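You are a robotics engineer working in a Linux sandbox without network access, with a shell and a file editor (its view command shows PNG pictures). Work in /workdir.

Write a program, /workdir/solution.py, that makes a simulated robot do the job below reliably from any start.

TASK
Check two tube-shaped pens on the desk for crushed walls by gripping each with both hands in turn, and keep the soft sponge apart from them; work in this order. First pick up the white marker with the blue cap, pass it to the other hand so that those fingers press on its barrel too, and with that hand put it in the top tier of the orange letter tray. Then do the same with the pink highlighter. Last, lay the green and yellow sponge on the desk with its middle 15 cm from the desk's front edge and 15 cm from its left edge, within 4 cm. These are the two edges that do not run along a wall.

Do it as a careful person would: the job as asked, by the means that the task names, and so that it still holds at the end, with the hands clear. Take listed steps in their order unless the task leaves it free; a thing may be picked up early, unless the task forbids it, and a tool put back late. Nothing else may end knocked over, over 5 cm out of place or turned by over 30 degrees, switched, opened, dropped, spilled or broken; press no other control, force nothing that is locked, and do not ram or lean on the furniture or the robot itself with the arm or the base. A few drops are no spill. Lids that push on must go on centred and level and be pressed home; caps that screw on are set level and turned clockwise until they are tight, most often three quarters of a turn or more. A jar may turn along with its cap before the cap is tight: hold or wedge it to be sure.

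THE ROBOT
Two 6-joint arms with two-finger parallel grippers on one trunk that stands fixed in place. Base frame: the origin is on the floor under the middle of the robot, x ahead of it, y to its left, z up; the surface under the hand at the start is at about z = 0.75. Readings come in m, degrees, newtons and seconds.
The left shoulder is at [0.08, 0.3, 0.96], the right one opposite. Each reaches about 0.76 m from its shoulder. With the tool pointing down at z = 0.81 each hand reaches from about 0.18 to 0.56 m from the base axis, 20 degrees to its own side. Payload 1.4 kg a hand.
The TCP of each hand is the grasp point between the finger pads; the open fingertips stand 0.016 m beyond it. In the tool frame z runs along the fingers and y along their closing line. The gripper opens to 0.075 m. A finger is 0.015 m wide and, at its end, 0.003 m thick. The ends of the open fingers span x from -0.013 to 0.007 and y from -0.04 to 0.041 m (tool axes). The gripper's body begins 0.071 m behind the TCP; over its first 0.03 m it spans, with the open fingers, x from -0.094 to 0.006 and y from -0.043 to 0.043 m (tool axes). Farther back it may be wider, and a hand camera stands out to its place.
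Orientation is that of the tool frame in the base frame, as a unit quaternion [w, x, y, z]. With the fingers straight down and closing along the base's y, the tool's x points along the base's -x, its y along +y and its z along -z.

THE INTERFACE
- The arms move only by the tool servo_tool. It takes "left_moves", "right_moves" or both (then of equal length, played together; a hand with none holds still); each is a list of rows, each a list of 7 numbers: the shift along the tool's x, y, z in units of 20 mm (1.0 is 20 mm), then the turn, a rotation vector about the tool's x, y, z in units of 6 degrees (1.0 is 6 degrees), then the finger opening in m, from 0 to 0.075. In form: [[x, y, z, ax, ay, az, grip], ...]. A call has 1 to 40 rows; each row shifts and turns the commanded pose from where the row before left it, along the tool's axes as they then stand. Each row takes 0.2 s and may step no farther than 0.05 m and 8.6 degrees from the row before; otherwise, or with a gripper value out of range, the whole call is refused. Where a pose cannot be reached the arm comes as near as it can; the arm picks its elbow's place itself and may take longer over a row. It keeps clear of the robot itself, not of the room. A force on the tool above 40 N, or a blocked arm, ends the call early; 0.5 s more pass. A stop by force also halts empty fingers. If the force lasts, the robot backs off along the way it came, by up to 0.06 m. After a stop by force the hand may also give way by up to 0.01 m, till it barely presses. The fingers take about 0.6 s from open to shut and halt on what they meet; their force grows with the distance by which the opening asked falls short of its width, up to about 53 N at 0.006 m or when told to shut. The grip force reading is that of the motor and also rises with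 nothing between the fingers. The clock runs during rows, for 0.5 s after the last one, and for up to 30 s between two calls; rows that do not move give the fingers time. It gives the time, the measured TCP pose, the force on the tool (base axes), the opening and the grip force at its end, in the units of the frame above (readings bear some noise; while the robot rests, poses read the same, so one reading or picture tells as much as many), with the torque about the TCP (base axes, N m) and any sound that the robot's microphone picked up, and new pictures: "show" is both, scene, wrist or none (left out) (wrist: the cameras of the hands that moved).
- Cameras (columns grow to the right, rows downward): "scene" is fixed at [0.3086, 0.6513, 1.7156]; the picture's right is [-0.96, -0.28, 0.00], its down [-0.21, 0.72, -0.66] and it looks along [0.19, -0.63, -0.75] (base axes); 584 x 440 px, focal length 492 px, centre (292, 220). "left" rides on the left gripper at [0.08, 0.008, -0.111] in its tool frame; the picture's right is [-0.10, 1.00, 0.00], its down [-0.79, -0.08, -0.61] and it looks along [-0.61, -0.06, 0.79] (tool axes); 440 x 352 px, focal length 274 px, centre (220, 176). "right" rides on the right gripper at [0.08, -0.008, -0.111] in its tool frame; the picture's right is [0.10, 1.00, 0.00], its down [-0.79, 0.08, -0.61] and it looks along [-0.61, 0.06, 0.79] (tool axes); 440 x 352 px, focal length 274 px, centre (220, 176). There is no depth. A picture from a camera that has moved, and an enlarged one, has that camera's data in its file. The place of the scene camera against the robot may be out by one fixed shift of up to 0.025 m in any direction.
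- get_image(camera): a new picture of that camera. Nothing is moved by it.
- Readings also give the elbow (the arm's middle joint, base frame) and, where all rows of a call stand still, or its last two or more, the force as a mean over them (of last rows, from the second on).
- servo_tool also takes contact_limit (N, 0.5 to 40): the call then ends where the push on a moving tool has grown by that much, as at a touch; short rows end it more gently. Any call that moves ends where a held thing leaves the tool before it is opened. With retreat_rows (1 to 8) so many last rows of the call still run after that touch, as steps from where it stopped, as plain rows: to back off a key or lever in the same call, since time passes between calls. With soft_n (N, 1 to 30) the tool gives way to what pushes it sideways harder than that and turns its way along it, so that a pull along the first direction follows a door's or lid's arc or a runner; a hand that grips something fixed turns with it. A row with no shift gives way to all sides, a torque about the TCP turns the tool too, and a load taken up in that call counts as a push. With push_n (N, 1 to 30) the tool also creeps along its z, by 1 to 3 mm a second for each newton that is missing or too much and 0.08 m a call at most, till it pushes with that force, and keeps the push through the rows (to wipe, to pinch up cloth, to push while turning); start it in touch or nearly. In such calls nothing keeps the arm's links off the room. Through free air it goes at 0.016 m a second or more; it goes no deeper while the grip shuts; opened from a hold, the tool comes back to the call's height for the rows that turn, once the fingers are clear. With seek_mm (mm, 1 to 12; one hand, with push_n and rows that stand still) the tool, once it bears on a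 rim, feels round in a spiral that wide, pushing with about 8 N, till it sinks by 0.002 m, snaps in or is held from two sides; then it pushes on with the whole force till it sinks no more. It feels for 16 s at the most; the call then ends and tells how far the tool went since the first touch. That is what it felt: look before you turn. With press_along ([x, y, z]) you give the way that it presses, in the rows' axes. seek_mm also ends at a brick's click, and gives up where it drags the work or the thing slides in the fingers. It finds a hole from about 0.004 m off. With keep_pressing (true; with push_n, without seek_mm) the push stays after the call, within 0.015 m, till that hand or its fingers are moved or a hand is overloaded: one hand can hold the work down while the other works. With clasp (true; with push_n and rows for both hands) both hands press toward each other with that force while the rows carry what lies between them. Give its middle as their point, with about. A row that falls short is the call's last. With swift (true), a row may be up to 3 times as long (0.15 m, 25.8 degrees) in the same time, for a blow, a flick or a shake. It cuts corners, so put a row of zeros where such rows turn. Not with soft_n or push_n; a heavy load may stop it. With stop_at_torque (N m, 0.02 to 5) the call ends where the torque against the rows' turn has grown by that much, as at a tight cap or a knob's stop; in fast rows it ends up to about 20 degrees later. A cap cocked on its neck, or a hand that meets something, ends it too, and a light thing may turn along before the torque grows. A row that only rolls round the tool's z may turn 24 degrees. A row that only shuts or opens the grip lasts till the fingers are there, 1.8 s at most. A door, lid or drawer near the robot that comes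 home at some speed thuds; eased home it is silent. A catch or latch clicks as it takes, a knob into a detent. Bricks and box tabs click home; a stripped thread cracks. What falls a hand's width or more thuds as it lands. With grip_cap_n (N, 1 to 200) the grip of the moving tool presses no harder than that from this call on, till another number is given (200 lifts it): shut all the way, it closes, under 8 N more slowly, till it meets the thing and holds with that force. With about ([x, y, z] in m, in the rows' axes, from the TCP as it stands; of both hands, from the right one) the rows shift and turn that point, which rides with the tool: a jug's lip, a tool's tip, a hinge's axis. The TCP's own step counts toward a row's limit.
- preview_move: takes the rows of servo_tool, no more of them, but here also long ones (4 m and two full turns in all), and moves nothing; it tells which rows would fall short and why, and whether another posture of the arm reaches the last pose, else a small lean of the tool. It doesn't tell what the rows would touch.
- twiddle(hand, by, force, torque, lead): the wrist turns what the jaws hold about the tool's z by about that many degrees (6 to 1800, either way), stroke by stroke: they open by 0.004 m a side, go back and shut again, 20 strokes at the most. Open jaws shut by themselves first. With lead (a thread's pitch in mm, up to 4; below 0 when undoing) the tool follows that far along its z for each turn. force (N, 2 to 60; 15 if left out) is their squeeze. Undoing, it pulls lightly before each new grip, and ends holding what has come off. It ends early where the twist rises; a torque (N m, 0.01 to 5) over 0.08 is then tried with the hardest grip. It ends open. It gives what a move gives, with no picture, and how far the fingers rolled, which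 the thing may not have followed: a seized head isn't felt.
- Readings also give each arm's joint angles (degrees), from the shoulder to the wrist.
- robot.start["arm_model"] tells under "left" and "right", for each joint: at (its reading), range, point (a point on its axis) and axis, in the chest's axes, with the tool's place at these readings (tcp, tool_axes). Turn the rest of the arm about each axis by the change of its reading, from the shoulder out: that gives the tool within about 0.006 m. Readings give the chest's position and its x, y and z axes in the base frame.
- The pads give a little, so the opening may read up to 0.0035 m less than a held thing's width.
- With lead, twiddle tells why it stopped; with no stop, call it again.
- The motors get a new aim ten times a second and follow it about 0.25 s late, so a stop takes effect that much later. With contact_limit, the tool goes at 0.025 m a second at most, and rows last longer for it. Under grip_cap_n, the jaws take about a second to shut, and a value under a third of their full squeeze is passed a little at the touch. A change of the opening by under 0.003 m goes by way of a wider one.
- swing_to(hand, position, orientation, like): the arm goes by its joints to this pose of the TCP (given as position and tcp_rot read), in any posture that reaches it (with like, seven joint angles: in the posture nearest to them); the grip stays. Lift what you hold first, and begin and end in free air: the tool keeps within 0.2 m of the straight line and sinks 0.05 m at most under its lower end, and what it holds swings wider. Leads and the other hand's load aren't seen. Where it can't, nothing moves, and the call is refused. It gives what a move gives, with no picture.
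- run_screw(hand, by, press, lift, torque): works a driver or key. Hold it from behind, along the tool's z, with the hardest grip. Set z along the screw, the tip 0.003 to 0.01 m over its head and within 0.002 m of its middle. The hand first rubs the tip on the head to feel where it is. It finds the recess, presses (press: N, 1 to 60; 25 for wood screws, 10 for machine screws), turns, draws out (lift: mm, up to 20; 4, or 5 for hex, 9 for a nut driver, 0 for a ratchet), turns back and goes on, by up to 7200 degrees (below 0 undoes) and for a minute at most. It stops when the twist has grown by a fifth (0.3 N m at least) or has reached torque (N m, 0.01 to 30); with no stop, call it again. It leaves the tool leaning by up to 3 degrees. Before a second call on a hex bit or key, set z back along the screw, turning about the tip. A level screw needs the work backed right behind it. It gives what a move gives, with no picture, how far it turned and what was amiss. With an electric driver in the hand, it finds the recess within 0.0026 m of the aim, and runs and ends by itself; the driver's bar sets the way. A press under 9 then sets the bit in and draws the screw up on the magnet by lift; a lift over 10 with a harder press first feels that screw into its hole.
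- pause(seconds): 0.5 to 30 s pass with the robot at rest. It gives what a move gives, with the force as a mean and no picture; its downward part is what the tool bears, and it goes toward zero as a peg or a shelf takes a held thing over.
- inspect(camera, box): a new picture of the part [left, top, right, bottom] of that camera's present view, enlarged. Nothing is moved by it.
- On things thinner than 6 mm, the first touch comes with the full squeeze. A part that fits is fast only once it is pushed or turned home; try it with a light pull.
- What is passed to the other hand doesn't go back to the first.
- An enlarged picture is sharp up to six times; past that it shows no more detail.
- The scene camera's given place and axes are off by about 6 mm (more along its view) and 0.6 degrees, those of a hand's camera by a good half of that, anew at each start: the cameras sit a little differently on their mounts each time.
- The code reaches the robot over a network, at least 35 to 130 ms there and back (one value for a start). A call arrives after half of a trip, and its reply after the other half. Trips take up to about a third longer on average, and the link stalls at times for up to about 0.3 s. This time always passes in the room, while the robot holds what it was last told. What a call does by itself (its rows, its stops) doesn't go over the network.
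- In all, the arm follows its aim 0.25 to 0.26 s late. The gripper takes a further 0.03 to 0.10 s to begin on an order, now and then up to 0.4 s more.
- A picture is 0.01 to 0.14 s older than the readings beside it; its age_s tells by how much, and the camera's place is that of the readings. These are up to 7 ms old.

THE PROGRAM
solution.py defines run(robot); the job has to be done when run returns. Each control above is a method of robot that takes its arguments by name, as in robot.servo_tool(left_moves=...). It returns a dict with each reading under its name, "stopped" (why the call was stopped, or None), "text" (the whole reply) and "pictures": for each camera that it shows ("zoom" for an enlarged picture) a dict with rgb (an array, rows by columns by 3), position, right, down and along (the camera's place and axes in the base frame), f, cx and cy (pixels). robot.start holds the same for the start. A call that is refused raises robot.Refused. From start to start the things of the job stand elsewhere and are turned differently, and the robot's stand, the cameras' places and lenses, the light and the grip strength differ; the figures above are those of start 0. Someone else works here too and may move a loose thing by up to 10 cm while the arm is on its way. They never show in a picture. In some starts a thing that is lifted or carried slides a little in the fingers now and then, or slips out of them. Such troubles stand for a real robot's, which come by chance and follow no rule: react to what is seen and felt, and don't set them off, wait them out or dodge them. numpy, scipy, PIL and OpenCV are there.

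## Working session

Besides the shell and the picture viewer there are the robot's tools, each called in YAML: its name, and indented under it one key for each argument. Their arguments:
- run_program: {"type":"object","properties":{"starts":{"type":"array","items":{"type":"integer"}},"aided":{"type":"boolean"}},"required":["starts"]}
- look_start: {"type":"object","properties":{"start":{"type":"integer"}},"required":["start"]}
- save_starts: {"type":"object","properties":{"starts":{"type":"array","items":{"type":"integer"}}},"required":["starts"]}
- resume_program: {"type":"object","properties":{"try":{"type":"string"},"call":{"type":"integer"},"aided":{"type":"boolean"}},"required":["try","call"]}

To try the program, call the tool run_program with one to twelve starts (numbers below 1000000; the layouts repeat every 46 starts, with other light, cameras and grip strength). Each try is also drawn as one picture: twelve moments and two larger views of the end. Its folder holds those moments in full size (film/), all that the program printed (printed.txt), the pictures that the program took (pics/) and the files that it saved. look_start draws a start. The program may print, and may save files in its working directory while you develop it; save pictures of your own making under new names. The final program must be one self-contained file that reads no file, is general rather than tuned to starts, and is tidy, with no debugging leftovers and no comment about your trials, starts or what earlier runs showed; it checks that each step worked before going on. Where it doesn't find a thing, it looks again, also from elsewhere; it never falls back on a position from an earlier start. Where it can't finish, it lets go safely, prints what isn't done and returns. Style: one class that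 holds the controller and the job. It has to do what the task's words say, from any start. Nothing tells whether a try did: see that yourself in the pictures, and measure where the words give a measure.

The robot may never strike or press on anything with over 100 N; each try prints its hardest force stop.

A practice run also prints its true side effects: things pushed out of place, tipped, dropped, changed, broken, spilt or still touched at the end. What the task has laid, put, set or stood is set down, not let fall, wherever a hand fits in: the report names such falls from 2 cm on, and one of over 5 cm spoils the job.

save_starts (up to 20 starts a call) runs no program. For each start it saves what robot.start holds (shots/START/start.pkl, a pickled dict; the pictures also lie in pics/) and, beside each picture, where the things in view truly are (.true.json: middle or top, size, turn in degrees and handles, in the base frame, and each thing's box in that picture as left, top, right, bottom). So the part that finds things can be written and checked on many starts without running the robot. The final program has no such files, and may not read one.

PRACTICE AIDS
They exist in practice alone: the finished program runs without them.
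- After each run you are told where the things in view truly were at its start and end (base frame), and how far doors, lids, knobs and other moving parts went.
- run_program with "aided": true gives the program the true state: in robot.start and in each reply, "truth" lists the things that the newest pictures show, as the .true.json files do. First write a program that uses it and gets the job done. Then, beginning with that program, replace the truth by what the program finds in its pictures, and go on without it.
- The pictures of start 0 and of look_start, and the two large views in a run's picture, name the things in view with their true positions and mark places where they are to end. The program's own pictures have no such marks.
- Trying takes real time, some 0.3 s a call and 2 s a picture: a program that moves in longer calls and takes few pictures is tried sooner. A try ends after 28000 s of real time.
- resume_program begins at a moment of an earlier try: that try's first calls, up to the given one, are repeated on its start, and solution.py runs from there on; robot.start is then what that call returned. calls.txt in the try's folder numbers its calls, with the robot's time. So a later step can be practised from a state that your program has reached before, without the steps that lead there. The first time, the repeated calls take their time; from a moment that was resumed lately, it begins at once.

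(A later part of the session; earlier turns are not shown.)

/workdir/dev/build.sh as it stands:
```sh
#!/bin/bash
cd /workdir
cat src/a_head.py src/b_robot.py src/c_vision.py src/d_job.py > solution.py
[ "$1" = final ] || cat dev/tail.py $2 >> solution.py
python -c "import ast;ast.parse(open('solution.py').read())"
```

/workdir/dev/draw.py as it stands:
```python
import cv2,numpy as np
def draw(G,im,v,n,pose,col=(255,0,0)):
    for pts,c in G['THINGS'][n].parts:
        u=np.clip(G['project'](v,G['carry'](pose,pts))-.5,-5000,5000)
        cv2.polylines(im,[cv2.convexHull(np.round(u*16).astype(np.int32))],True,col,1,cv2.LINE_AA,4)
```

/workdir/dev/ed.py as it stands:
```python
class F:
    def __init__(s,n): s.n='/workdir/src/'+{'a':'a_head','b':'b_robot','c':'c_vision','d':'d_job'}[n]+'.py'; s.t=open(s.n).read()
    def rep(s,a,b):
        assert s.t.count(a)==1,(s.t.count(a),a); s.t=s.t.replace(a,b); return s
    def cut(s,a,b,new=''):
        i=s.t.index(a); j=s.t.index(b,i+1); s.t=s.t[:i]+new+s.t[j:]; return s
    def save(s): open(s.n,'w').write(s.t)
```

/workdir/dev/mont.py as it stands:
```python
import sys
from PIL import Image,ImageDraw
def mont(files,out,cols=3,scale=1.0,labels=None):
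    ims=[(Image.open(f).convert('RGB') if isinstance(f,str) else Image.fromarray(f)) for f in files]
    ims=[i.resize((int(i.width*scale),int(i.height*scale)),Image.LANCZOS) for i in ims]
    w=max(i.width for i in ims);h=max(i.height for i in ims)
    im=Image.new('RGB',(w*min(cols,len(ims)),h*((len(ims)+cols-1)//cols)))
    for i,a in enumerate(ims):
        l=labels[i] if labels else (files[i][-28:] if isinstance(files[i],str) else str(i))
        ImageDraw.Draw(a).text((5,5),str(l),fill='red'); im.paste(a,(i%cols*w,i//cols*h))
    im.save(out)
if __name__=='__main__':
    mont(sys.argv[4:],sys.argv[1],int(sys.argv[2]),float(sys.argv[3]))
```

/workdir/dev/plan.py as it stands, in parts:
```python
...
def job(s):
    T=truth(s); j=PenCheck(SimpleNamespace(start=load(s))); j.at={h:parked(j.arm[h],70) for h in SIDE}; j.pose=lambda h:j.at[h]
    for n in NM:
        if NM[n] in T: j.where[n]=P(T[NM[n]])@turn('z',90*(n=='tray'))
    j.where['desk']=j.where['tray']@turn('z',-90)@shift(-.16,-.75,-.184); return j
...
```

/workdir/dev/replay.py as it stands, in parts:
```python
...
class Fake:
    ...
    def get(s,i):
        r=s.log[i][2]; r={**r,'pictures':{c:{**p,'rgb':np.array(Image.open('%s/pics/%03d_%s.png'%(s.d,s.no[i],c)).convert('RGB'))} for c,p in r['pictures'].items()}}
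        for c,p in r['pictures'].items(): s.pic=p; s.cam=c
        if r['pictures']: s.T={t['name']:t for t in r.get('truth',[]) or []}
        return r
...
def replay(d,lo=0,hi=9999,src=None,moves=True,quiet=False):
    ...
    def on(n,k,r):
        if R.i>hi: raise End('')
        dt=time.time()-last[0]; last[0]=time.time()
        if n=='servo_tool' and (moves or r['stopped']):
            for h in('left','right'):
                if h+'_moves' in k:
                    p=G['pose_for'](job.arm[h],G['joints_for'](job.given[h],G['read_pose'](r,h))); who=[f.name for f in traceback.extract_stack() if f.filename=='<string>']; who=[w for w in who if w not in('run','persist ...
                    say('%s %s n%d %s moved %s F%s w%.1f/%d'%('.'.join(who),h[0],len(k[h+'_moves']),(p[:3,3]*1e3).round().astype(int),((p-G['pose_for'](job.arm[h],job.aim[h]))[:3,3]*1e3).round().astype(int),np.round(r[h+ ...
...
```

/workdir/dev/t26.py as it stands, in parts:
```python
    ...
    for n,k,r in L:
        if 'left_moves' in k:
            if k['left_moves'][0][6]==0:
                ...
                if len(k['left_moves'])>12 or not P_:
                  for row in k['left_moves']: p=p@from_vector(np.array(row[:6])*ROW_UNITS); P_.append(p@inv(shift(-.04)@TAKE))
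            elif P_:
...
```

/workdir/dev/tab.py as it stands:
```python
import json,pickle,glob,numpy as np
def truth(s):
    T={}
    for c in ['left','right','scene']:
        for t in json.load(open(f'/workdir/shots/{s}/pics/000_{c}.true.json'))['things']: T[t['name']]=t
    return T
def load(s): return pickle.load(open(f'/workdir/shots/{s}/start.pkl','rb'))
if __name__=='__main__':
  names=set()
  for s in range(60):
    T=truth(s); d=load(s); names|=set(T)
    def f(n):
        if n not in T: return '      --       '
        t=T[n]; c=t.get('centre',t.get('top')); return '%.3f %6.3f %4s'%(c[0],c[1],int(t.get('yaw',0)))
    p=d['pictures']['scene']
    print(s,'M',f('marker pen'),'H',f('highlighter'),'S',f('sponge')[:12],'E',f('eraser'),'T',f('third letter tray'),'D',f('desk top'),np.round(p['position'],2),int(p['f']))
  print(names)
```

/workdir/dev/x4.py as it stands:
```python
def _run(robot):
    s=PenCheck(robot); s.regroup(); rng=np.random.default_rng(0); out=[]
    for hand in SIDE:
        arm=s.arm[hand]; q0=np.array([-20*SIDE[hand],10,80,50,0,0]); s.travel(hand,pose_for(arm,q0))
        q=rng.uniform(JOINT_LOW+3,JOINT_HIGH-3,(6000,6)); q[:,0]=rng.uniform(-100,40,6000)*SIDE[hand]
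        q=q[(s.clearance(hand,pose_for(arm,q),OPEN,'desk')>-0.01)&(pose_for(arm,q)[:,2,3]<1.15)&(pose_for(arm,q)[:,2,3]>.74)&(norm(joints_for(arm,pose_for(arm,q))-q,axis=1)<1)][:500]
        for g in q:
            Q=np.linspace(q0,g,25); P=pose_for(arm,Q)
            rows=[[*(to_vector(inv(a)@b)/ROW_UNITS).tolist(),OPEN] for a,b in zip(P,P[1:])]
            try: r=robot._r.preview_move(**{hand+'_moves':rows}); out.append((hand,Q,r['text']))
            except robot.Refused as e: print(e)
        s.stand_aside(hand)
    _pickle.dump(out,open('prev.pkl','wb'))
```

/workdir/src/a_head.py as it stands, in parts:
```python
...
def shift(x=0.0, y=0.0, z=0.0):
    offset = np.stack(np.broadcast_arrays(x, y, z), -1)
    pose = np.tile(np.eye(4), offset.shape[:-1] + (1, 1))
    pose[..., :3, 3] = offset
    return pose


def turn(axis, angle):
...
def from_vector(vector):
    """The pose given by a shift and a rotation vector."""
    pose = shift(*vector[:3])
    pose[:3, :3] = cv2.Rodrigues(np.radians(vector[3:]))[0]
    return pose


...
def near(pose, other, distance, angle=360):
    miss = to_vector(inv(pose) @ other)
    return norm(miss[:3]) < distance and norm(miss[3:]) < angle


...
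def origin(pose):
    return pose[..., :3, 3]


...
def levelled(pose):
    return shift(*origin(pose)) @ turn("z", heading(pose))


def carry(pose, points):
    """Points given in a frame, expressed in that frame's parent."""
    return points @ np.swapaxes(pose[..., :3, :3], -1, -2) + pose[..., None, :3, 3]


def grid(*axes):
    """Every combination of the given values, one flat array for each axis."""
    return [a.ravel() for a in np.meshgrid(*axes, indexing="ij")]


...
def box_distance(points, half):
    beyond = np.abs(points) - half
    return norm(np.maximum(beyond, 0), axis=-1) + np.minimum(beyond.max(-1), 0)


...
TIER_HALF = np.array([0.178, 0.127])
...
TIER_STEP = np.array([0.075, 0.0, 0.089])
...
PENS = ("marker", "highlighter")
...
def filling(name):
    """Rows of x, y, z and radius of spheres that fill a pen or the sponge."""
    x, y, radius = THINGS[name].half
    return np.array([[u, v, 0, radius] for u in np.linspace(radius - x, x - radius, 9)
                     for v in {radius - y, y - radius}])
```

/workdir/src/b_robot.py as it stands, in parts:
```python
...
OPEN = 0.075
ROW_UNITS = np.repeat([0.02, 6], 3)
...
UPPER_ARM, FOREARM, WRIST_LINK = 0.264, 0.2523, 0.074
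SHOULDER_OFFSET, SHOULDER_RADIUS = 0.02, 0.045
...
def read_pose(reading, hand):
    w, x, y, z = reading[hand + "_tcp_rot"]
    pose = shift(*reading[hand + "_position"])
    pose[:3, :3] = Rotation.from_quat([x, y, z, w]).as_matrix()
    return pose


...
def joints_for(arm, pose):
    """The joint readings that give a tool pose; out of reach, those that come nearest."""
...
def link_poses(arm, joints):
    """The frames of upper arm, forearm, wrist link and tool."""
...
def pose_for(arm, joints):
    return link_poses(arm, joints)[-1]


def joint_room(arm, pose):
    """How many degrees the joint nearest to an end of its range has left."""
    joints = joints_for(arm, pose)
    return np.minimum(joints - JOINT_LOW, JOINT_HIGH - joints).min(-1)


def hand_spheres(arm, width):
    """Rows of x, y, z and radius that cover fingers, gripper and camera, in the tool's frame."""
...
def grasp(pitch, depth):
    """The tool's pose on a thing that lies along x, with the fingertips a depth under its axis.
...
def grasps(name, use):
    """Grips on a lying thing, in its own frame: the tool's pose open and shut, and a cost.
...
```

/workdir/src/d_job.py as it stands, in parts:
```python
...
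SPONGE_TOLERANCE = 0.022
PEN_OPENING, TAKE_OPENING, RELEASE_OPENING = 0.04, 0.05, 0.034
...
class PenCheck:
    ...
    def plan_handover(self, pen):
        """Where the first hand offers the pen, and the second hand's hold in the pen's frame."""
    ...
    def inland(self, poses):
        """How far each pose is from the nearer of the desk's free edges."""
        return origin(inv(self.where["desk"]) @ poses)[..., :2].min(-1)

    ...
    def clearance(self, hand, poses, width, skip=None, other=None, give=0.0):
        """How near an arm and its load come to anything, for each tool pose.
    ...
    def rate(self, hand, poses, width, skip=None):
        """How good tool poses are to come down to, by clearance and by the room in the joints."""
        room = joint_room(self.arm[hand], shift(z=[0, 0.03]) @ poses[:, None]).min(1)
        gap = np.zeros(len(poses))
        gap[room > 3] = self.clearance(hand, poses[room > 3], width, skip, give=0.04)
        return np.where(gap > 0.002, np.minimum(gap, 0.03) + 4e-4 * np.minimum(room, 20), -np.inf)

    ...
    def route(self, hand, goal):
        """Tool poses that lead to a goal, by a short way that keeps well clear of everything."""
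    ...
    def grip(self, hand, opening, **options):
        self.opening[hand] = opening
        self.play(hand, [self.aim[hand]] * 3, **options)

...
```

```bash
cd /workdir/dev && cat > t29.py <<'E'
from replay import *
o=replay('/workdir/runs/026_start48',197,198,quiet=True,moves=False); G=o['G']; j=o['job']; L=o['R'].log
globals().update({k:G[k] for k in('pose_for','joints_for','from_vector','ROW_UNITS','read_pose','origin')})
p=pose_for(j.given['left'],j.aim['left'])
for row in L[199][1]['left_moves']:
    p=p@from_vector(np.array(row[:6])*ROW_UNITS); q=joints_for(j.given['left'],p); print(q,origin(p)*1e3,1e3*j.clearance('left',pose_for(j.arm['left'],q)[None],.075))
print(L[199][2]['text'][:1100], joints_for(j.given['left'],read_pose(L[199][2],'left')))
print([ (l[0],l[1].get('hand')) for l in L[189:196]])
E
python t29.py
```

```text
[-36.2  17.6  83.8  34.4 -20.7 -22.1] [474.9  49.9 964.9] [88.5]
[-39.3  19.5  83.2  33.1 -21.3 -22.7] [467.3  24.9 956.7] [102.7]
[-42.3  21.5  82.6  31.8 -21.9 -23.3] [458.1   0.1 948.2] [115.3]
[-45.3  23.4  82.   30.5 -22.5 -24. ] [447.3 -24.3 939.5] [124.7]
[-48.4  25.3  81.4  29.2 -23.1 -24.6] [434.7 -48.2 930.6] [115.6]
[-51.4  27.2  80.8  27.9 -23.7 -25.2] [420.6 -71.5 921.4] [106.6]
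[-54.4  29.2  80.2  26.6 -24.3 -25.9] [404.9 -94.  912.1] [102.5]
[-57.4  31.1  79.6  25.2 -24.9 -26.5] [ 387.6 -115.7  902.5] [90.9]
[-60.5  33.   79.   23.9 -25.5 -27.1] [ 368.9 -136.4  892.7] [72.]
[-63.5  34.9  78.4  22.6 -26.1 -27.7] [ 348.7 -155.9  882.8] [52.1]
[-66.5  36.8  77.8  21.3 -26.7 -28.4] [ 327.2 -174.3  872.7] [31.4]
[-69.6  38.8  77.2  20.  -27.3 -29. ] [ 304.5 -191.4  862.4] [10.1]
[-72.6  40.7  76.6  18.7 -27.9 -29.6] [ 280.6 -207.1  851.9] [-10.3]
[-72.6  40.7  76.6  18.7 -27.9 -29.6] [ 280.6 -207.1  851.9] [-10.3]
clock: 514.4
left_position: [0.3002, -0.1934, 0.8637]
left_tcp_rot: [0.403, 0.235, 0.873, -0.138]
left_contact_force: [0.3, 3.5, 0.4]
left_moment: [0.08, -0.01, -0.02]
left_width: 0.075
left_gripper_force: 0.0
left_joint angles: [70.0, 38.6, 0.0, 91.1, 6.0, 117.0, 28.7]
left_elbow: [0.1231, 0.1269, 1.1658]
left hand out of reach, approached as far as the arm can: row 13 (row 13: the arm would meet the robot's body; short by 0.022 m and 2.0 degrees)
right_position: [0.1435, -0.5261, 1.0793]
right_tcp_rot: [0.313, 0.529, 0.758, -0.217]
right_contact_force: [-0.4, 0.1, 0.2]
right_moment: [0.03, -0.03, -0.01]
right_width: 0.0398
right_gripper_force: 0.1
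right_joint angles: [-69.8, -34.0, 0.0, 113.9, 55.4, 89.9, 0.1]
right_elbow: [0.0159, -0.18, 1.1789]
left joints allow a turn about the tool's z of: [150.0, -90.0]
chest position: [0.0001, 0.0, 0.96]
chest axes: [[1.0, 0.0, 0.0], [0.0, 1.0, 0.0], [0.0, 0.0, 1.0]] [-70.   38.4  77.6  19.6 -27.  -28.7]
[('get_image', None), ('servo_tool', None), ('swing_to', 'left'), ('swing_to', 'right'), ('servo_tool', None), ('servo_tool', None), ('servo_tool', None)]
```

```bash
cd /workdir && python - <<'E'
import sys; sys.path.insert(0,'/workdir/dev')
from ed import F
d=F('d')
d.cut('    def rate(self, hand, poses','    def route(self','''    def rate(self, hand, poses, porches, width, skip=None):
        """How good tool poses are to come down to from their porches, by clearance and reach."""
        room = np.minimum(joint_room(self.arm[hand], poses), joint_room(self.arm[hand], porches) + 3)
        gap = np.zeros(len(poses))
        gap[room > 3] = np.minimum(self.clearance(hand, poses[room > 3], width, skip, give=0.04),
                                   self.clearance(hand, porches[room > 3], width, skip))
        return np.where(gap > 0.002, np.minimum(gap, 0.03) + 4e-4 * np.minimum(room, 20), -np.inf)

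    def rate_grips(self, name, hand, use):
        grips, _, costs = grasps(name, use)
        tools = self.where[name] @ grips
        porches = shift(z=0.042) @ tools @ shift(z=-0.035)
        return self.rate(hand, tools, porches, PEN_OPENING if use != "move" else OPEN, name) - costs

''')
d.save()
E
dev/build.sh dev; cat > dev/t30.py <<'E'
from plan import *
import plan,pickle,collections
PA=pickle.load(open('paths.pkl','rb')); g0=grasps
def mk(sk,le,al):
    def g(name,use):
        if use!='move': return g0(name,use)
        along, flip, pitch, skew, lean = grid(al, [0, 180], range(0, 46, 15), sk, le)
        place, tool = shift(along) @ turn("z", flip), grasp(pitch, .008)
        return place @ turn("z", skew) @ turn("x", lean) @ tool, place @ tool, 0*along
    return g
V={'now':mk([-25,0,25],[-12,0,12],[-.045,0,.045]),'45':mk([-45,-22,0,22,45],[-12,0,12],[-.035,0,.035]),'45/20':mk([-45,-22,0,22,45],[-20,0,20],[-.035,0,.035])}
rng=np.random.default_rng(0); C=collections.Counter()
for s,D,P_ in PA:
    j=job(s); j.where['desk']=D; del j.where['marker']
    for k in range(10):
        p0=levelled(P_[rng.integers(len(P_)*2//3)]); sig=.3*(p0[2,3]-.75); p0[2,3]=.758; e=rng.normal(size=3)
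        for inw in(0,.06):
            u=(origin(p0)-j.arm['left'].base)[:2]; u/=norm(u)
            p=shift(*e[:2]*sig-inw*u)@p0@turn('z',35*e[2]); f=filling('highlighter'); j.where['highlighter']=p
            if j.inland(p)<0: C[inw,'floor']+=1; continue
            if (np.abs(origin(inv(j.where['tray']@shift(*-2*TIER_STEP))@p)[:2])<TIER_HALF).all(): C[inw,'tray']+=1; continue
            C[inw,'n']+=1
            for n,g in V.items(): plan.grasps=g; C[inw,n]+=j.rate_grips('highlighter','left','move').max()>-np.inf
print(sorted(C.items()))
E
cd dev; time python t30.py
```

```text
[((0, '45'), np.int64(154)), ((0, '45/20'), np.int64(162)), ((0, 'n'), 178), ((0, 'now'), np.int64(146)), ((0, 'tray'), 42), ((0.06, '45'), np.int64(178)), ((0.06, '45/20'), np.int64(178)), ((0.06, 'floor'), 3), ((0.06, 'n'), 184), ((0.06, 'now'), np.int64(175)), ((0.06, 'tray'), 33)]
real	1m18.345s
user	1m18.218s
sys	0m0.224s
```

```bash
cd /workdir && python - <<'E'
import sys; sys.path.insert(0,'/workdir/dev')
from ed import F
b=F('b')
b.rep('UPPER_ARM, FOREARM, WRIST_LINK = 0.264, 0.2523, 0.074\nSHOULDER_OFFSET, SHOULDER_RADIUS = 0.02, 0.045','UPPER_ARM, FOREARM, WRIST_LINK, SHOULDER_OFFSET = 0.264, 0.2523, 0.074, 0.02')
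b.rep('''def grasp(pitch, depth):''','''def own_clearance(arm, pose, width):
    """How near a hand comes to its own upper arm."""
    upper = link_poses(arm, joints_for(arm, pose))[0] @ shift(z=UPPER_ARM / 2)
    rows = hand_spheres(arm, width)
    from_axis = box_distance(carry(inv(upper) @ pose, rows[:, :3]), (0, 0, UPPER_ARM / 2))
    return (from_axis - rows[:, 3]).min(-1) - 0.045


def grasp(pitch, depth):''')
b.rep('''def parked(arm, swing):''','''def porch(pose, lift=0.042, back=0.035):
    """Where a tool comes down to a pose from: above it, and back along the fingers."""
    return shift(z=lift) @ pose @ shift(z=-back)


def parked(arm, swing):''')
b.rep('@ shift(z=up) @ pose @ shift(z=-back)','@ porch(pose, up, back)')
b.save()
d=F('d')
d.cut('    def rate(self, hand, poses','    def route(self','''    def rate(self, hand, poses, porches, width, skip=None):
        """How good tool poses are to come down to from their porches, by clearance and reach."""
        arm = self.arm[hand]
        room = np.minimum(joint_room(arm, poses) - 3, joint_room(arm, porches))
        gap = np.zeros(len(poses))
        gap[room > 0] = np.minimum(self.clearance(hand, poses[room > 0], width, skip, give=0.04),
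                                   self.clearance(hand, porches[room > 0], width, skip))
        return np.where(gap > 0.002, np.minimum(gap, 0.03) + 4e-4 * np.minimum(room, 17), -np.inf)

    def rate_grips(self, name, hand, use):
        grips, _, costs = grasps(name, use)
        tools = self.where[name] @ grips
        width = PEN_OPENING if name in PENS else OPEN
        return self.rate(hand, tools, porch(tools), width, name) - costs

''')
d.rep('''        heights = [0.042, 0.03, -0.004] if name in PENS else [0.042, 0.042, 0.033, 0.019, -0.004]
''','''        heights = [0.03, -0.004] if name in PENS else [0.042, 0.033, 0.019, -0.004]
''').rep('''            goals = shift(z=heights) @ self.where[name] @ opened[chosen]
            goals[0] = goals[0] @ shift(z=-0.035)
''','''            tool = self.where[name] @ opened[chosen]
            goals = [porch(tool), *shift(z=heights) @ tool]
''').rep('heights[stage] < 0.02:','heights[stage - 1] < 0.02:').rep('if stage == len(heights):','if stage == len(goals):')
d.rep('''            porches = shift(z=lift) @ tools @ shift(z=-back)
''','''            porches = porch(tools, lift, back)
''').rep('''            scores = self.rate(hand, tools, width) - costs
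            scores[joint_room(self.arm[hand], porches) < 0] = -np.inf
''','''            scores = self.rate(hand, tools, porches, width) - costs
''').rep('self.rate(hand, poses, OPEN) - 4e-4 * pitch','self.rate(hand, poses, poses, OPEN) - 4e-4 * pitch')
d.rep('''        bonus = 4e-4 * np.minimum(room, 25) + 0.1 * np.minimum(self.inland(pens), 0.12) - 0.1 * z
''','''        # A pen that slips should fall little, on the desk and within the second hand's reach.
        bonus = (4e-4 * np.minimum(room, 25) + 0.1 * np.minimum(self.inland(pens), 0.12) - 0.1 * z
                 - 0.04 * norm(origin(pens) - self.arm[taker].base, axis=1))
''').rep('[-0.2, -0.12, 0.0, 0.1]','[-0.2, -0.14, -0.08, 0.0, 0.1]')
d.save()
E
dev/build.sh dev; cd dev; python plan.py | tail -30; cat > t31.py <<'E'
from plan import *
DESK=json.load(open('desks.json'))
for s in range(0,46,4):
    j=job(s); k=DESK[str(s)]; j.where['desk']=shift(*k[:3])@turn('z',k[3]-.4)@shift(-1.207/2,-.981/2); line=str(s)
    for pen in PENS:
        sc=j.rate_grips(pen,'right','give'); del j.where[pen]
        j.load=SimpleNamespace(name=pen,hand='right',use='give',pose=inv(grasps(pen,'give')[1][sc.argmax()]),troubles=0); t=time.time()
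        g,h=j.plan_handover(pen); p=g@j.load.pose; line+=' | %s r%.2f in%.2f %.1fs'%(origin(p).round(2),norm((origin(p)-j.arm['left'].base)[:2]),j.inland(p),time.time()-t); j.load=None
    print(line)
E
python t31.py
```

```text
Traceback (most recent call last):
  File "/workdir/dev/plan.py", line 27, in <module>
    j.where[n]=p; r=next((c for c in ch if j.rate_grips(n,*c).max()>-np.inf),None); C[n[0],k>0,r]+=1
                    ~~~~^^^^^^^^^^^^^^^^^^^^^^^^^^^^^^^^^^^^^^^^^^^^^^^^^^^^^^^^^^
  File "/workdir/dev/plan.py", line 27, in <genexpr>
    j.where[n]=p; r=next((c for c in ch if j.rate_grips(n,*c).max()>-np.inf),None); C[n[0],k>0,r]+=1
                                           ~~~~~~~~~~~~^^^^^^
  File "<string>", line 1156, in rate_grips
  File "<string>", line 1148, in rate
  File "<string>", line 1140, in clearance
NameError: name 'SHOULDER_RADIUS' is not defined
Traceback (most recent call last):
  File "/workdir/dev/t31.py", line 6, in <module>
    sc=j.rate_grips(pen,'right','give'); del j.where[pen]
  File "<string>", line 1156, in rate_grips
  File "<string>", line 1148, in rate
  File "<string>", line 1140, in clearance
NameError: name 'SHOULDER_RADIUS' is not defined
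```

```bash
cd /workdir && python - <<'E'
import sys; sys.path.insert(0,'/workdir/dev')
from ed import F
d=F('d')
d.rep('''        gaps.append((reach - radii - SHOULDER_RADIUS)[:, radii < 0.035].min(1))
        return np.min(gaps, 0)
''','''        return np.min([*gaps, own_clearance(self.arm[hand], poses, width)], 0)
''').rep('reach = norm(centres - self.arm[hand].base, axis=-1)\n','outer = norm(centres - self.arm[hand].base, axis=-1) > 0.1\n').rep('where=reach > 0.1','where=outer').save()
E
dev/build.sh dev; cd dev; python plan.py | tail -30 > /tmp/p.txt & python t31.py; wait; cat /tmp/p.txt
```

```text
0 | [ 0.42 -0.2   0.84] r0.62 in0.14 1.3s | [ 0.42 -0.2   0.84] r0.62 in0.14 1.2s
4 | [ 0.42 -0.14  0.84] r0.57 in0.15 1.3s | [ 0.42 -0.14  0.84] r0.57 in0.15 1.2s
8 | [ 0.36 -0.2   0.84] r0.58 in0.15 0.4s | [ 0.36 -0.2   0.84] r0.58 in0.15 0.3s
12 | [ 0.36 -0.2   0.84] r0.58 in0.15 1.5s | [ 0.36 -0.14  0.84] r0.53 in0.11 1.4s
16 | [ 0.36 -0.14  0.84] r0.53 in0.11 1.6s | [ 0.36 -0.14  0.84] r0.53 in0.11 1.5s
20 | [ 0.42 -0.14  0.84] r0.57 in0.10 0.9s | [ 0.42 -0.14  0.84] r0.57 in0.10 0.7s
24 | [0.42 0.1  0.84] r0.41 in0.18 0.9s | [0.42 0.1  0.84] r0.41 in0.18 0.8s
28 | [ 0.42 -0.    0.84] r0.47 in0.05 0.6s | [ 0.36 -0.2   0.84] r0.58 in0.14 1.4s
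32 | [ 0.42 -0.14  0.84] r0.57 in0.10 0.7s | [ 0.42 -0.14  0.84] r0.57 in0.10 0.7s
36 | [ 0.42 -0.    0.84] r0.47 in0.05 0.5s | [0.42 0.   0.84] r0.47 in0.05 0.5s
40 | [ 0.36 -0.14  0.88] r0.53 in0.11 0.7s | [ 0.42 -0.14  0.84] r0.57 in0.15 1.1s
44 | [ 0.36 -0.2   0.88] r0.58 in0.10 0.5s | [ 0.42 -0.2   0.84] r0.62 in0.14 0.9s
2 marker 0 ('right', 'move') [ 0.58 -0.13  0.76] 1
2 highlighter 0 ('right', 'move') [ 0.29 -0.16  0.76] -162
11 highlighter 0 ('right', 'move') [ 0.26 -0.17  0.76] -157
15 highlighter 4 None [ 0.14 -0.25  0.76] 43
23 highlighter 0 ('right', 'move') [ 0.29 -0.17  0.76] -174
24 marker 0 ('right', 'move') [0.47 0.2  0.76] 86
34 marker 0 ('right', 'move') [ 0.69 -0.02  0.76] 168
34 marker 3 None [ 0.74 -0.01  0.76] 173
34 highlighter 0 ('right', 'move') [ 0.58 -0.09  0.76] -78
37 highlighter 0 ('right', 'move') [ 0.29 -0.24  0.76] 150
('h', False, ('right', 'give')) 41
('h', False, ('right', 'move')) 5
('h', True, ('right', 'give')) 205
('h', True, ('right', 'move')) 22
('h', True, None) 1
('m', False, ('right', 'give')) 43
('m', False, ('right', 'move')) 3
('m', True, ('left', 'move')) 2
('m', True, ('right', 'give')) 159
('m', True, ('right', 'move')) 24
('m', True, None) 1
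('s', False, ('right', 'move')) 46
('s', True, ('right', 'move')) 140
```

```bash
cd /workdir && python - <<'E'
import sys; sys.path.insert(0,'/workdir/dev')
from ed import F
F('d').rep('0.1 * np.minimum(self.inland(pens), 0.12)','0.3 * np.minimum(self.inland(pens), 0.11)').save()
E
dev/build.sh dev; cd dev; python t31.py | cut -c1-100; cd ..; dev/build.sh dev dev/x3.py
```

```text
0 | [ 0.42 -0.2   0.84] r0.62 in0.14 0.6s | [ 0.42 -0.2   0.84] r0.62 in0.14 0.6s
4 | [ 0.42 -0.14  0.84] r0.57 in0.15 1.3s | [ 0.42 -0.14  0.84] r0.57 in0.15 1.2s
8 | [ 0.36 -0.2   0.84] r0.58 in0.15 0.3s | [ 0.36 -0.2   0.84] r0.58 in0.15 0.3s
12 | [ 0.36 -0.14  0.84] r0.53 in0.11 1.1s | [ 0.36 -0.14  0.84] r0.53 in0.11 1.1s
16 | [ 0.36 -0.14  0.84] r0.53 in0.11 1.2s | [ 0.36 -0.14  0.84] r0.53 in0.11 1.1s
20 | [ 0.42 -0.2   0.84] r0.62 in0.14 0.6s | [ 0.42 -0.2   0.84] r0.62 in0.14 0.6s
24 | [0.36 0.   0.84] r0.42 in0.12 0.9s | [0.42 0.1  0.84] r0.41 in0.18 0.8s
28 | [ 0.36 -0.14  0.88] r0.53 in0.11 0.5s | [ 0.42 -0.08  0.84] r0.52 in0.11 1.4s
32 | [ 0.42 -0.2   0.84] r0.62 in0.14 0.6s | [ 0.42 -0.2   0.84] r0.62 in0.14 0.6s
36 | [ 0.42 -0.08  0.84] r0.52 in0.11 0.4s | [ 0.42 -0.08  0.84] r0.52 in0.11 0.4s
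40 | [ 0.36 -0.14  0.88] r0.53 in0.11 0.5s | [ 0.36 -0.14  0.84] r0.53 in0.11 1.1s
44 | [ 0.36 -0.2   0.88] r0.58 in0.10 0.4s | [ 0.42 -0.2   0.84] r0.62 in0.14 0.6s
```

run_program:
  starts: [46,47,48,53,57,80]
  aided: true

```text
start 46: the program ran to its end; ended at 591 s after 216 calls; force stops 0; side effects: none; picture: runs/028_start46/film.png
truly, at the start (base frame, m): marker pen middle [0.506, -0.353, 0.759], turned 60.0 degrees; third letter tray top [0.772, 0.103, 0.934], turned -46.0 degrees; highlighter middle [0.268, -0.364, 0.758], turned 77.0 degrees; sponge middle [0.46, -0.148, 0.766]; desk top top [0.894, -0.377, 0.75], turned -45.0 degrees; eraser middle [0.383, -0.494, 0.756], turned -45.0 degrees; lower front tray link middle [0.636, -0.03, 0.825], turned to 0.0 degrees (shut 0.0, open 39.0); upper front tray link middle [0.689, 0.022, 0.914], turned to 0.0 degrees (shut 0.0, open 39.0); second tray tier middle [0.735, 0.067, 0.856], turned to 0.0 degrees (shut 0.0, open 39.0); three-tier letter tray middle [0.666, -0.001, 0.784], turned -46.0 degrees; lower rear tray link middle [0.758, 0.09, 0.825], turned to 0.0 degrees (shut 0.0, open 39.0); third tray tier middle [0.788, 0.119, 0.945], turned to 0.0 degrees (shut 0.0, open 39.0); upper rear tray link middle [0.811, 0.142, 0.914], turned to 0.0 degrees (shut 0.0, open 39.0); voucher file cover middle [0.818, -0.353, 0.752], turned to -0.0 degrees (shut 101.0, open 0.0)
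truly, at the end (base frame, m): marker pen middle [0.472, -0.209, 0.758], turned 15.0 degrees; third letter tray top [0.772, 0.103, 0.934], turned -46.0 degrees; highlighter middle [0.268, -0.364, 0.758], turned 77.0 degrees; sponge middle [0.46, -0.148, 0.766]; desk top top [0.894, -0.377, 0.75], turned -45.0 degrees; eraser middle [0.383, -0.494, 0.756], turned -45.0 degrees
truly, parts that move: lower front tray link turns from 0 (shut) to 39 (open) degrees: 0 at the start, 0 to 0 on the way, 0 at the end; upper front tray link turns from 0 (shut) to 39 (open) degrees: 0 at the start, 0 to 0 on the way, 0 at the end; second tray tier turns from 0 (shut) to 39 (open) degrees: 0 at the start, 0 to 0 on the way, 0 at the end; lower rear tray link turns from 0 (shut) to 39 (open) degrees: 0 at the start, 0 to 0 on the way, 0 at the end; third tray tier turns from 0 (shut) to 39 (open) degrees: 0 at the start, 0 to 0 on the way, 0 at the end; upper rear tray link turns from 0 (shut) to 39 (open) degrees: 0 at the start, 0 to 0 on the way, 0 at the end; voucher file cover turns from 101 (shut) to 0 (open) degrees: -0 at the start, -0 to -0 on the way, -0 at the end
Trouble in passing the marker into the top tier: INJECTED drop at [0.4652, -0.1211, 0.9689] row 13/32
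Trouble in passing the marker into the top tier: the marker is out of reach
Trouble in passing the marker into the top tier: the marker is out of reach
Trouble in passing the marker into the top tier: the marker is out of reach
Trouble in passing the marker into the top tier: the marker is out of reach
Trouble in passing the marker into the top tier: the marker is out of reach
Trouble in passing the marker into the top tier: the marker is out of reach
Trouble in passing the marker into the top tier: the marker is out of reach
Trouble in passing the marker into the top tier: the marker is out of reach
Trouble in passing the marker into the top tier: the marker is out of reach
Not done: passing the marker into the top tier; passing the highlighter into the top tier; finding the desk's edges; laying the sponge at its place

start 47: the program ran to its end; ended at 583 s after 231 calls; force stops 0; side effects: none; picture: runs/028_start47/film.png
truly, at the start (base frame, m): marker pen middle [0.388, -0.227, 0.759], turned -52.0 degrees; third letter tray top [0.771, 0.243, 0.934], turned -46.0 degrees; highlighter middle [0.259, -0.171, 0.758], turned -114.0 degrees; sponge middle [0.44, 0.013, 0.766]; eraser middle [0.383, -0.354, 0.756], turned -45.0 degrees; lower front tray link middle [0.636, 0.11, 0.825], turned to 0.0 degrees (shut 0.0, open 39.0); upper front tray link middle [0.689, 0.162, 0.914], turned to 0.0 degrees (shut 0.0, open 39.0); three-tier letter tray middle [0.665, 0.138, 0.784], turned -46.0 degrees; second tray tier middle [0.734, 0.206, 0.856], turned to 0.0 degrees (shut 0.0, open 39.0); lower rear tray link middle [0.758, 0.229, 0.825], turned to 0.0 degrees (shut 0.0, open 39.0); third tray tier middle [0.787, 0.258, 0.945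], turned to 0.0 degrees (shut 0.0, open 39.0); upper rear tray link middle [0.811, 0.282, 0.914], turned to 0.0 degrees (shut 0.0, open 39.0); voucher file cover middle [0.818, -0.282, 0.752], turned to -0.0 degrees (shut 101.0, open 0.0)
truly, at the end (base frame, m): marker pen middle [0.759, 0.147, 0.944], turned 10.0 degrees; third letter tray top [0.771, 0.243, 0.934], turned -46.0 degrees; highlighter middle [0.72, 0.195, 0.943], turned 25.0 degrees; sponge middle [0.329, -0.218, 0.766]; eraser middle [0.383, -0.354, 0.756], turned -45.0 degrees
truly, parts that move: lower front tray link turns from 0 (shut) to 39 (open) degrees: 0 at the start, 0 to 0 on the way, 0 at the end; upper front tray link turns from 0 (shut) to 39 (open) degrees: 0 at the start, 0 to 0 on the way, 0 at the end; second tray tier turns from 0 (shut) to 39 (open) degrees: 0 at the start, 0 to 0 on the way, 0 at the end; lower rear tray link turns from 0 (shut) to 39 (open) degrees: 0 at the start, 0 to 0 on the way, 0 at the end; third tray tier turns from 0 (shut) to 39 (open) degrees: 0 at the start, 0 to 0 on the way, 0 at the end; upper rear tray link turns from 0 (shut) to 39 (open) degrees: 0 at the start, 0 to 0 on the way, 0 at the end; voucher file cover turns from 101 (shut) to 0 (open) degrees: -0 at the start, -0 to -0 on the way, -0 at the end; bill file cover turns from 101 (shut) to 0 (open) degrees: -0 at the start, -0 to -0 on the way, -0 at the end
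Trouble in passing the highlighter into the top tier: INJECTED drop at [0.5188, -0.0071, 0.9592] row 19/40
Trouble in laying the sponge at its place: INJECTED drop at [0.4179, -0.0585, 0.8217] row 10/40
All done.

start 48: the program ran to its end; ended at 732 s after 302 calls; force stops 0; side effects: none; picture: runs/028_start48/film.png
truly, at the start (base frame, m): marker pen middle [0.576, -0.132, 0.759], turned 1.0 degrees; third letter tray top [0.781, 0.233, 0.934], turned -46.0 degrees; highlighter middle [0.289, -0.161, 0.758], turned -162.0 degrees; sponge middle [0.449, 0.032, 0.766]; eraser middle [0.392, -0.364, 0.756], turned -45.0 degrees; lower front tray link middle [0.645, 0.1, 0.825], turned to 0.0 degrees (shut 0.0, open 39.0); upper front tray link middle [0.699, 0.152, 0.914], turned to 0.0 degrees (shut 0.0, open 39.0); three-tier letter tray middle [0.675, 0.128, 0.784], turned -46.0 degrees; second tray tier middle [0.744, 0.196, 0.856], turned to 0.0 degrees (shut 0.0, open 39.0); lower rear tray link middle [0.767, 0.219, 0.825], turned to 0.0 degrees (shut 0.0, open 39.0); third tray tier middle [0.797, 0.248, 0.945], turned to 0.0 degrees (shut 0.0, open 39.0); upper rear tray link middle [0.821, 0.272, 0.914], turned to 0.0 degrees (shut 0.0, open 39.0); voucher file cover middle [0.818, -0.282, 0.752], turned to -0.0 degrees (shut 101.0, open 0.0)
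truly, at the end (base frame, m): marker pen middle [0.753, 0.151, 0.942], turned 20.0 degrees; third letter tray top [0.781, 0.233, 0.934], turned -46.0 degrees; highlighter middle [0.774, 0.23, 0.942], turned 35.0 degrees; sponge middle [0.332, -0.217, 0.766]
truly, parts that move: lower front tray link turns from 0 (shut) to 39 (open) degrees: 0 at the start, 0 to 0 on the way, 0 at the end; upper front tray link turns from 0 (shut) to 39 (open) degrees: 0 at the start, 0 to 0 on the way, 0 at the end; second tray tier turns from 0 (shut) to 39 (open) degrees: 0 at the start, 0 to 0 on the way, 0 at the end; lower rear tray link turns from 0 (shut) to 39 (open) degrees: 0 at the start, 0 to 0 on the way, 0 at the end; third tray tier turns from 0 (shut) to 39 (open) degrees: 0 at the start, 0 to 0 on the way, 0 at the end; upper rear tray link turns from 0 (shut) to 39 (open) degrees: 0 at the start, 0 to 0 on the way, 0 at the end; voucher file cover turns from 101 (shut) to 0 (open) degrees: -0 at the start, -0 to -0 on the way, -0 at the end; bill file cover turns from 101 (shut) to 0 (open) degrees: -0 at the start, -0 to -0 on the way, -0 at the end
Trouble in passing the marker into the top tier: INJECTED drop at [0.4574, -0.1518, 0.8179] row 17/31
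Trouble in passing the highlighter into the top tier: INJECTED drop at [0.3841, -0.0688, 0.9017] row 5/40
Trouble in laying the sponge at its place: INJECTED drop at [0.4294, -0.1007, 0.8206] row 16/40
All done.

start 53: the program ran to its end; ended at 613 s after 230 calls; force stops 0; side effects: none; picture: runs/028_start53/film.png
truly, at the start (base frame, m): marker pen middle [0.322, -0.119, 0.759], turned 44.0 degrees; third letter tray top [0.773, 0.241, 0.934], turned -46.0 degrees; highlighter middle [0.392, -0.184, 0.758], turned 154.0 degrees; sponge middle [0.441, 0.04, 0.766]; desk top top [0.894, -0.306, 0.75], turned -45.0 degrees; eraser middle [0.384, -0.356, 0.756], turned -45.0 degrees; lower front tray link middle [0.637, 0.108, 0.825], turned to 0.0 degrees (shut 0.0, open 39.0); upper front tray link middle [0.69, 0.16, 0.914], turned to 0.0 degrees (shut 0.0, open 39.0); three-tier letter tray middle [0.666, 0.137, 0.784], turned -46.0 degrees; second tray tier middle [0.735, 0.205, 0.856], turned to 0.0 degrees (shut 0.0, open 39.0); lower rear tray link middle [0.759, 0.228, 0.825], turned to 0.0 degrees (shut 0.0, open 39.0); third tray tier middle [0.789, 0.257, 0.945], turned to 0.0 degrees (shut 0.0, open 39.0); upper rear tray link middle [0.812, 0.28, 0.914], turned to 0.0 degrees (shut 0.0, open 39.0); voucher file cover middle [0.818, -0.282, 0.752], turned to -0.0 degrees (shut 101.0, open 0.0)
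truly, at the end (base frame, m): marker pen middle [0.744, 0.164, 0.943], turned 18.0 degrees; third letter tray top [0.773, 0.241, 0.934], turned -46.0 degrees; highlighter middle [0.722, 0.218, 0.943], turned 46.0 degrees; sponge middle [0.326, -0.218, 0.766]; desk top top [0.894, -0.306, 0.75], turned -45.0 degrees
truly, parts that move: lower front tray link turns from 0 (shut) to 39 (open) degrees: 0 at the start, 0 to 0 on the way, 0 at the end; upper front tray link turns from 0 (shut) to 39 (open) degrees: 0 at the start, 0 to 0 on the way, 0 at the end; second tray tier turns from 0 (shut) to 39 (open) degrees: 0 at the start, 0 to 0 on the way, 0 at the end; lower rear tray link turns from 0 (shut) to 39 (open) degrees: 0 at the start, 0 to 0 on the way, 0 at the end; third tray tier turns from 0 (shut) to 39 (open) degrees: 0 at the start, 0 to 0 on the way, 0 at the end; upper rear tray link turns from 0 (shut) to 39 (open) degrees: 0 at the start, 0 to 0 on the way, 0 at the end; voucher file cover turns from 101 (shut) to 0 (open) degrees: -0 at the start, -0 to -0 on the way, -0 at the end; bill file cover turns from 101 (shut) to 0 (open) degrees: -0 at the start, -0 to -0 on the way, -0 at the end
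Trouble in passing the highlighter into the top tier: INJECTED drop at [0.5571, 0.0436, 0.9853] row 23/39
Trouble in laying the sponge at its place: INJECTED drop at [0.4368, -0.0365, 0.8244] row 10/30
All done.

start 57: the program ran to its end; ended at 565 s after 221 calls; force stops 0; side effects: sponge was let fall 5 cm into its place; picture: runs/028_start57/film.png
truly, at the start (base frame, m): marker pen middle [0.408, -0.156, 0.759], turned 124.0 degrees; third letter tray top [0.786, 0.188, 0.934], turned -46.0 degrees; highlighter middle [0.265, -0.168, 0.758], turned -157.0 degrees; sponge middle [0.395, -0.008, 0.766]; eraser middle [0.397, -0.409, 0.756], turned -45.0 degrees; lower front tray link middle [0.65, 0.055, 0.825], turned to 0.0 degrees (shut 0.0, open 39.0); upper front tray link middle [0.704, 0.107, 0.914], turned to 0.0 degrees (shut 0.0, open 39.0); three-tier letter tray middle [0.68, 0.084, 0.784], turned -46.0 degrees; second tray tier middle [0.749, 0.152, 0.856], turned to 0.0 degrees (shut 0.0, open 39.0); lower rear tray link middle [0.772, 0.175, 0.825], turned to 0.0 degrees (shut 0.0, open 39.0); third tray tier middle [0.802, 0.204, 0.945], turned to 0.0 degrees (shut 0.0, open 39.0); upper rear tray link middle [0.826, 0.227, 0.914], turned to 0.0 degrees (shut 0.0, open 39.0)
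truly, at the end (base frame, m): marker pen middle [0.763, 0.102, 0.942], turned 16.0 degrees; third letter tray top [0.786, 0.188, 0.934], turned -46.0 degrees; highlighter middle [0.731, 0.125, 0.943], turned -145.0 degrees; sponge middle [0.372, -0.177, 0.766]; eraser middle [0.397, -0.409, 0.756], turned -45.0 degrees
truly, parts that move: lower front tray link turns from 0 (shut) to 39 (open) degrees: 0 at the start, 0 to 0 on the way, 0 at the end; upper front tray link turns from 0 (shut) to 39 (open) degrees: 0 at the start, 0 to 0 on the way, 0 at the end; second tray tier turns from 0 (shut) to 39 (open) degrees: 0 at the start, 0 to 0 on the way, 0 at the end; lower rear tray link turns from 0 (shut) to 39 (open) degrees: 0 at the start, 0 to 0 on the way, 0 at the end; third tray tier turns from 0 (shut) to 39 (open) degrees: 0 at the start, 0 to 0 on the way, 0 at the end; upper rear tray link turns from 0 (shut) to 39 (open) degrees: 0 at the start, 0 to 0 on the way, 0 at the end; bill file cover turns from 101 (shut) to 0 (open) degrees: -0 at the start, -0 to -0 on the way, -0 at the end; voucher file cover turns from 101 (shut) to 0 (open) degrees: -0 at the start, -0 to -0 on the way, -0 at the end
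Trouble in passing the highlighter into the top tier: INJECTED drop at [0.3239, -0.1868, 0.8204] row 9/27
Trouble in passing the highlighter into the top tier: INJECTED drop at [0.5902, 0.0037, 0.975] row 33/40
Trouble in laying the sponge at its place: INJECTED drop at [0.366, -0.1767, 0.8157] row 25/27
All done.

start 80: the program ran to its end; ended at 786 s after 259 calls; force stops 0; side effects: marker blue on the floor; picture: runs/028_start80/film.png
truly, at the start (base frame, m): marker pen middle [0.689, -0.015, 0.759], turned 168.0 degrees; third letter tray top [0.623, 0.491, 0.934], turned -1.0 degrees; highlighter middle [0.581, -0.091, 0.758], turned -78.0 degrees; sponge middle [0.525, 0.035, 0.766]; desk top top [1.049, 0.266, 0.75], turned 0.0 degrees; lower front tray link middle [0.621, 0.301, 0.825], turned to 0.0 degrees (shut 0.0, open 39.0); upper front tray link middle [0.622, 0.375, 0.914], turned to 0.0 degrees (shut 0.0, open 39.0); three-tier letter tray middle [0.621, 0.342, 0.784], turned -1.0 degrees; second tray tier middle [0.622, 0.439, 0.856], turned to 0.0 degrees (shut 0.0, open 39.0); lower rear tray link middle [0.622, 0.472, 0.825], turned to 0.0 degrees (shut 0.0, open 39.0); third tray tier middle [0.623, 0.513, 0.945], turned to 0.0 degrees (shut 0.0, open 39.0); upper rear tray link middle [0.623, 0.546, 0.914], turned to 0.0 degrees (shut 0.0, open 39.0); eraser middle [0.77, -0.206, 0.756], turned 0.0 degrees
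truly, at the end (base frame, m): marker pen middle [0.464, -0.232, 0.01], turned 98.0 degrees; third letter tray top [0.623, 0.491, 0.934], turned -1.0 degrees; highlighter middle [0.581, -0.091, 0.758], turned -78.0 degrees; sponge middle [0.525, 0.035, 0.766]; desk top top [1.049, 0.266, 0.75], turned 0.0 degrees
truly, parts that move: lower front tray link turns from 0 (shut) to 39 (open) degrees: 0 at the start, 0 to 0 on the way, 0 at the end; upper front tray link turns from 0 (shut) to 39 (open) degrees: 0 at the start, 0 to 0 on the way, 0 at the end; second tray tier turns from 0 (shut) to 39 (open) degrees: 0 at the start, 0 to 0 on the way, 0 at the end; lower rear tray link turns from 0 (shut) to 39 (open) degrees: 0 at the start, 0 to 0 on the way, 0 at the end; third tray tier turns from 0 (shut) to 39 (open) degrees: 0 at the start, 0 to 0 on the way, 0 at the end; upper rear tray link turns from 0 (shut) to 39 (open) degrees: 0 at the start, 0 to 0 on the way, 0 at the end; voucher file cover turns from 101 (shut) to 0 (open) degrees: -0 at the start, -0 to -0 on the way, -0 at the end
Trouble in passing the marker into the top tier: INJECTED drop at [0.4107, 0.1312, 0.8628] row 3/40
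Trouble in passing the marker into the top tier: the marker wasn't found
Trouble in passing the marker into the top tier: the marker wasn't found
Trouble in passing the marker into the top tier: the marker wasn't found
Trouble in passing the marker into the top tier: the marker wasn't found
Trouble in passing the marker into the top tier: the marker wasn't found
Trouble in passing the marker into the top tier: the marker wasn't found
Trouble in passing the marker into the top tier: the marker wasn't found
Trouble in passing the marker into the top tier: the marker wasn't found
Not done: passing the marker into the top tier; passing the highlighter into the top tier; finding the desk's edges; laying the sponge at its place
```

```bash
cd /workdir && python - <<'E'
import sys; sys.path.insert(0,'/workdir/dev')
from ed import F
d=F('d')
d.rep('''        self.passed = set()
''','''        self.passed, self.laid = set(), set()
''').rep('''            if pen in self.passed and self.where[pen][2, 3] > self.where["tray"][2, 3]:
                return True
''','''            on_top = self.where[pen][2, 3] > self.where["tray"][2, 3]
            if on_top and pen in self.passed and (pen in self.laid or self.misses > 1):
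                return True
''').rep('''            if near(self.where["sponge"], goal, SPONGE_TOLERANCE):
                return True
''','''            if "sponge" in self.laid and near(self.where["sponge"], goal, SPONGE_TOLERANCE):
                return True
''').rep('''        del self.where[name]
''','''        del self.where[name]
        self.laid.discard(name)
''').rep('''        self.load = None
        self.grip(hand, width)
''','''        self.laid.add(name)
        self.load = None
        self.grip(hand, width)
''').rep('''        self.troubles = 0
        for _ in''','''        self.troubles = self.misses = 0
        for _ in''').rep('''            [0.36, 0.42], [-0.2, -0.14, -0.08, 0.0, 0.1], [0.81, 0.84, 0.88], np.arange(-180, 180, 15),
            np.arange(-75, 76, 15), [-100, -80, 80, 100])''','''            [0.36, 0.42, 0.54], [-0.2, -0.14, -0.08, 0.0, 0.1], [0.81, 0.84, 0.88],
            np.arange(-180, 180, 15), np.arange(-75, 76, 15), [-100, -80, 80, 100])''')
d.save()
E
dev/build.sh dev; ls dev/t*.py | head -40; grep -l "shots" dev/*.py; cat dev/tab.py | head -20
```

```text
dev/t1.py
dev/t10.py
dev/t11.py
dev/t12.py
dev/t13.py
dev/t14.py
dev/t15.py
dev/t16.py
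dev/t17.py
dev/t18.py
dev/t19.py
dev/t2.py
dev/t20.py
dev/t21.py
dev/t22.py
dev/t23.py
dev/t24.py
dev/t25.py
dev/t26.py
dev/t27.py
dev/t28.py
dev/t29.py
dev/t3.py
dev/t30.py
dev/t31.py
dev/t4.py
dev/t5.py
dev/t6.py
dev/t7.py
dev/t8.py
dev/t9.py
dev/tab.py
dev/tail.py
dev/tr.py
dev/txt.py
dev/t1.py
dev/t2.py
dev/tab.py
import json,pickle,glob,numpy as np
def truth(s):
    T={}
    for c in ['left','right','scene']:
        for t in json.load(open(f'/workdir/shots/{s}/pics/000_{c}.true.json'))['things']: T[t['name']]=t
    return T
def load(s): return pickle.load(open(f'/workdir/shots/{s}/start.pkl','rb'))
if __name__=='__main__':
  names=set()
  for s in range(60):
    T=truth(s); d=load(s); names|=set(T)
    def f(n):
        if n not in T: return '      --       '
        t=T[n]; c=t.get('centre',t.get('top')); return '%.3f %6.3f %4s'%(c[0],c[1],int(t.get('yaw',0)))
    p=d['pictures']['scene']
    print(s,'M',f('marker pen'),'H',f('highlighter'),'S',f('sponge')[:12],'E',f('eraser'),'T',f('third letter tray'),'D',f('desk top'),np.round(p['position'],2),int(p['f']))
  print(names)
```

save_starts:
  starts: [100,101,102,103,104,105,106,107,108,109,110,111,112,113,114,115,116,117,118,119]

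```text
shots/100: start.pkl, pics/000_scene.true.json, pics/000_right.true.json, pics/000_left.true.json
shots/101: start.pkl, pics/000_scene.true.json, pics/000_right.true.json, pics/000_left.true.json
shots/102: start.pkl, pics/000_scene.true.json, pics/000_right.true.json, pics/000_left.true.json
shots/103: start.pkl, pics/000_scene.true.json, pics/000_right.true.json, pics/000_left.true.json
shots/104: start.pkl, pics/000_scene.true.json, pics/000_right.true.json, pics/000_left.true.json
shots/105: start.pkl, pics/000_scene.true.json, pics/000_right.true.json, pics/000_left.true.json
shots/106: start.pkl, pics/000_scene.true.json, pics/000_right.true.json, pics/000_left.true.json
shots/107: start.pkl, pics/000_scene.true.json, pics/000_right.true.json, pics/000_left.true.json
shots/108: start.pkl, pics/000_scene.true.json, pics/000_right.true.json, pics/000_left.true.json
shots/109: start.pkl, pics/000_scene.true.json, pics/000_right.true.json, pics/000_left.true.json
shots/110: start.pkl, pics/000_scene.true.json, pics/000_right.true.json, pics/000_left.true.json
shots/111: start.pkl, pics/000_scene.true.json, pics/000_right.true.json, pics/000_left.true.json
shots/112: start.pkl, pics/000_scene.true.json, pics/000_right.true.json, pics/000_left.true.json
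shots/113: start.pkl, pics/000_scene.true.json, pics/000_right.true.json, pics/000_left.true.json
shots/114: start.pkl, pics/000_scene.true.json, pics/000_right.true.json, pics/000_left.true.json
shots/115: start.pkl, pics/000_scene.true.json, pics/000_right.true.json, pics/000_left.true.json
shots/116: start.pkl, pics/000_scene.true.json, pics/000_right.true.json, pics/000_left.true.json
shots/117: start.pkl, pics/000_scene.true.json, pics/000_right.true.json, pics/000_left.true.json
shots/118: start.pkl, pics/000_scene.true.json, pics/000_right.true.json, pics/000_left.true.json
shots/119: start.pkl, pics/000_scene.true.json, pics/000_right.true.json, pics/000_left.true.json
```

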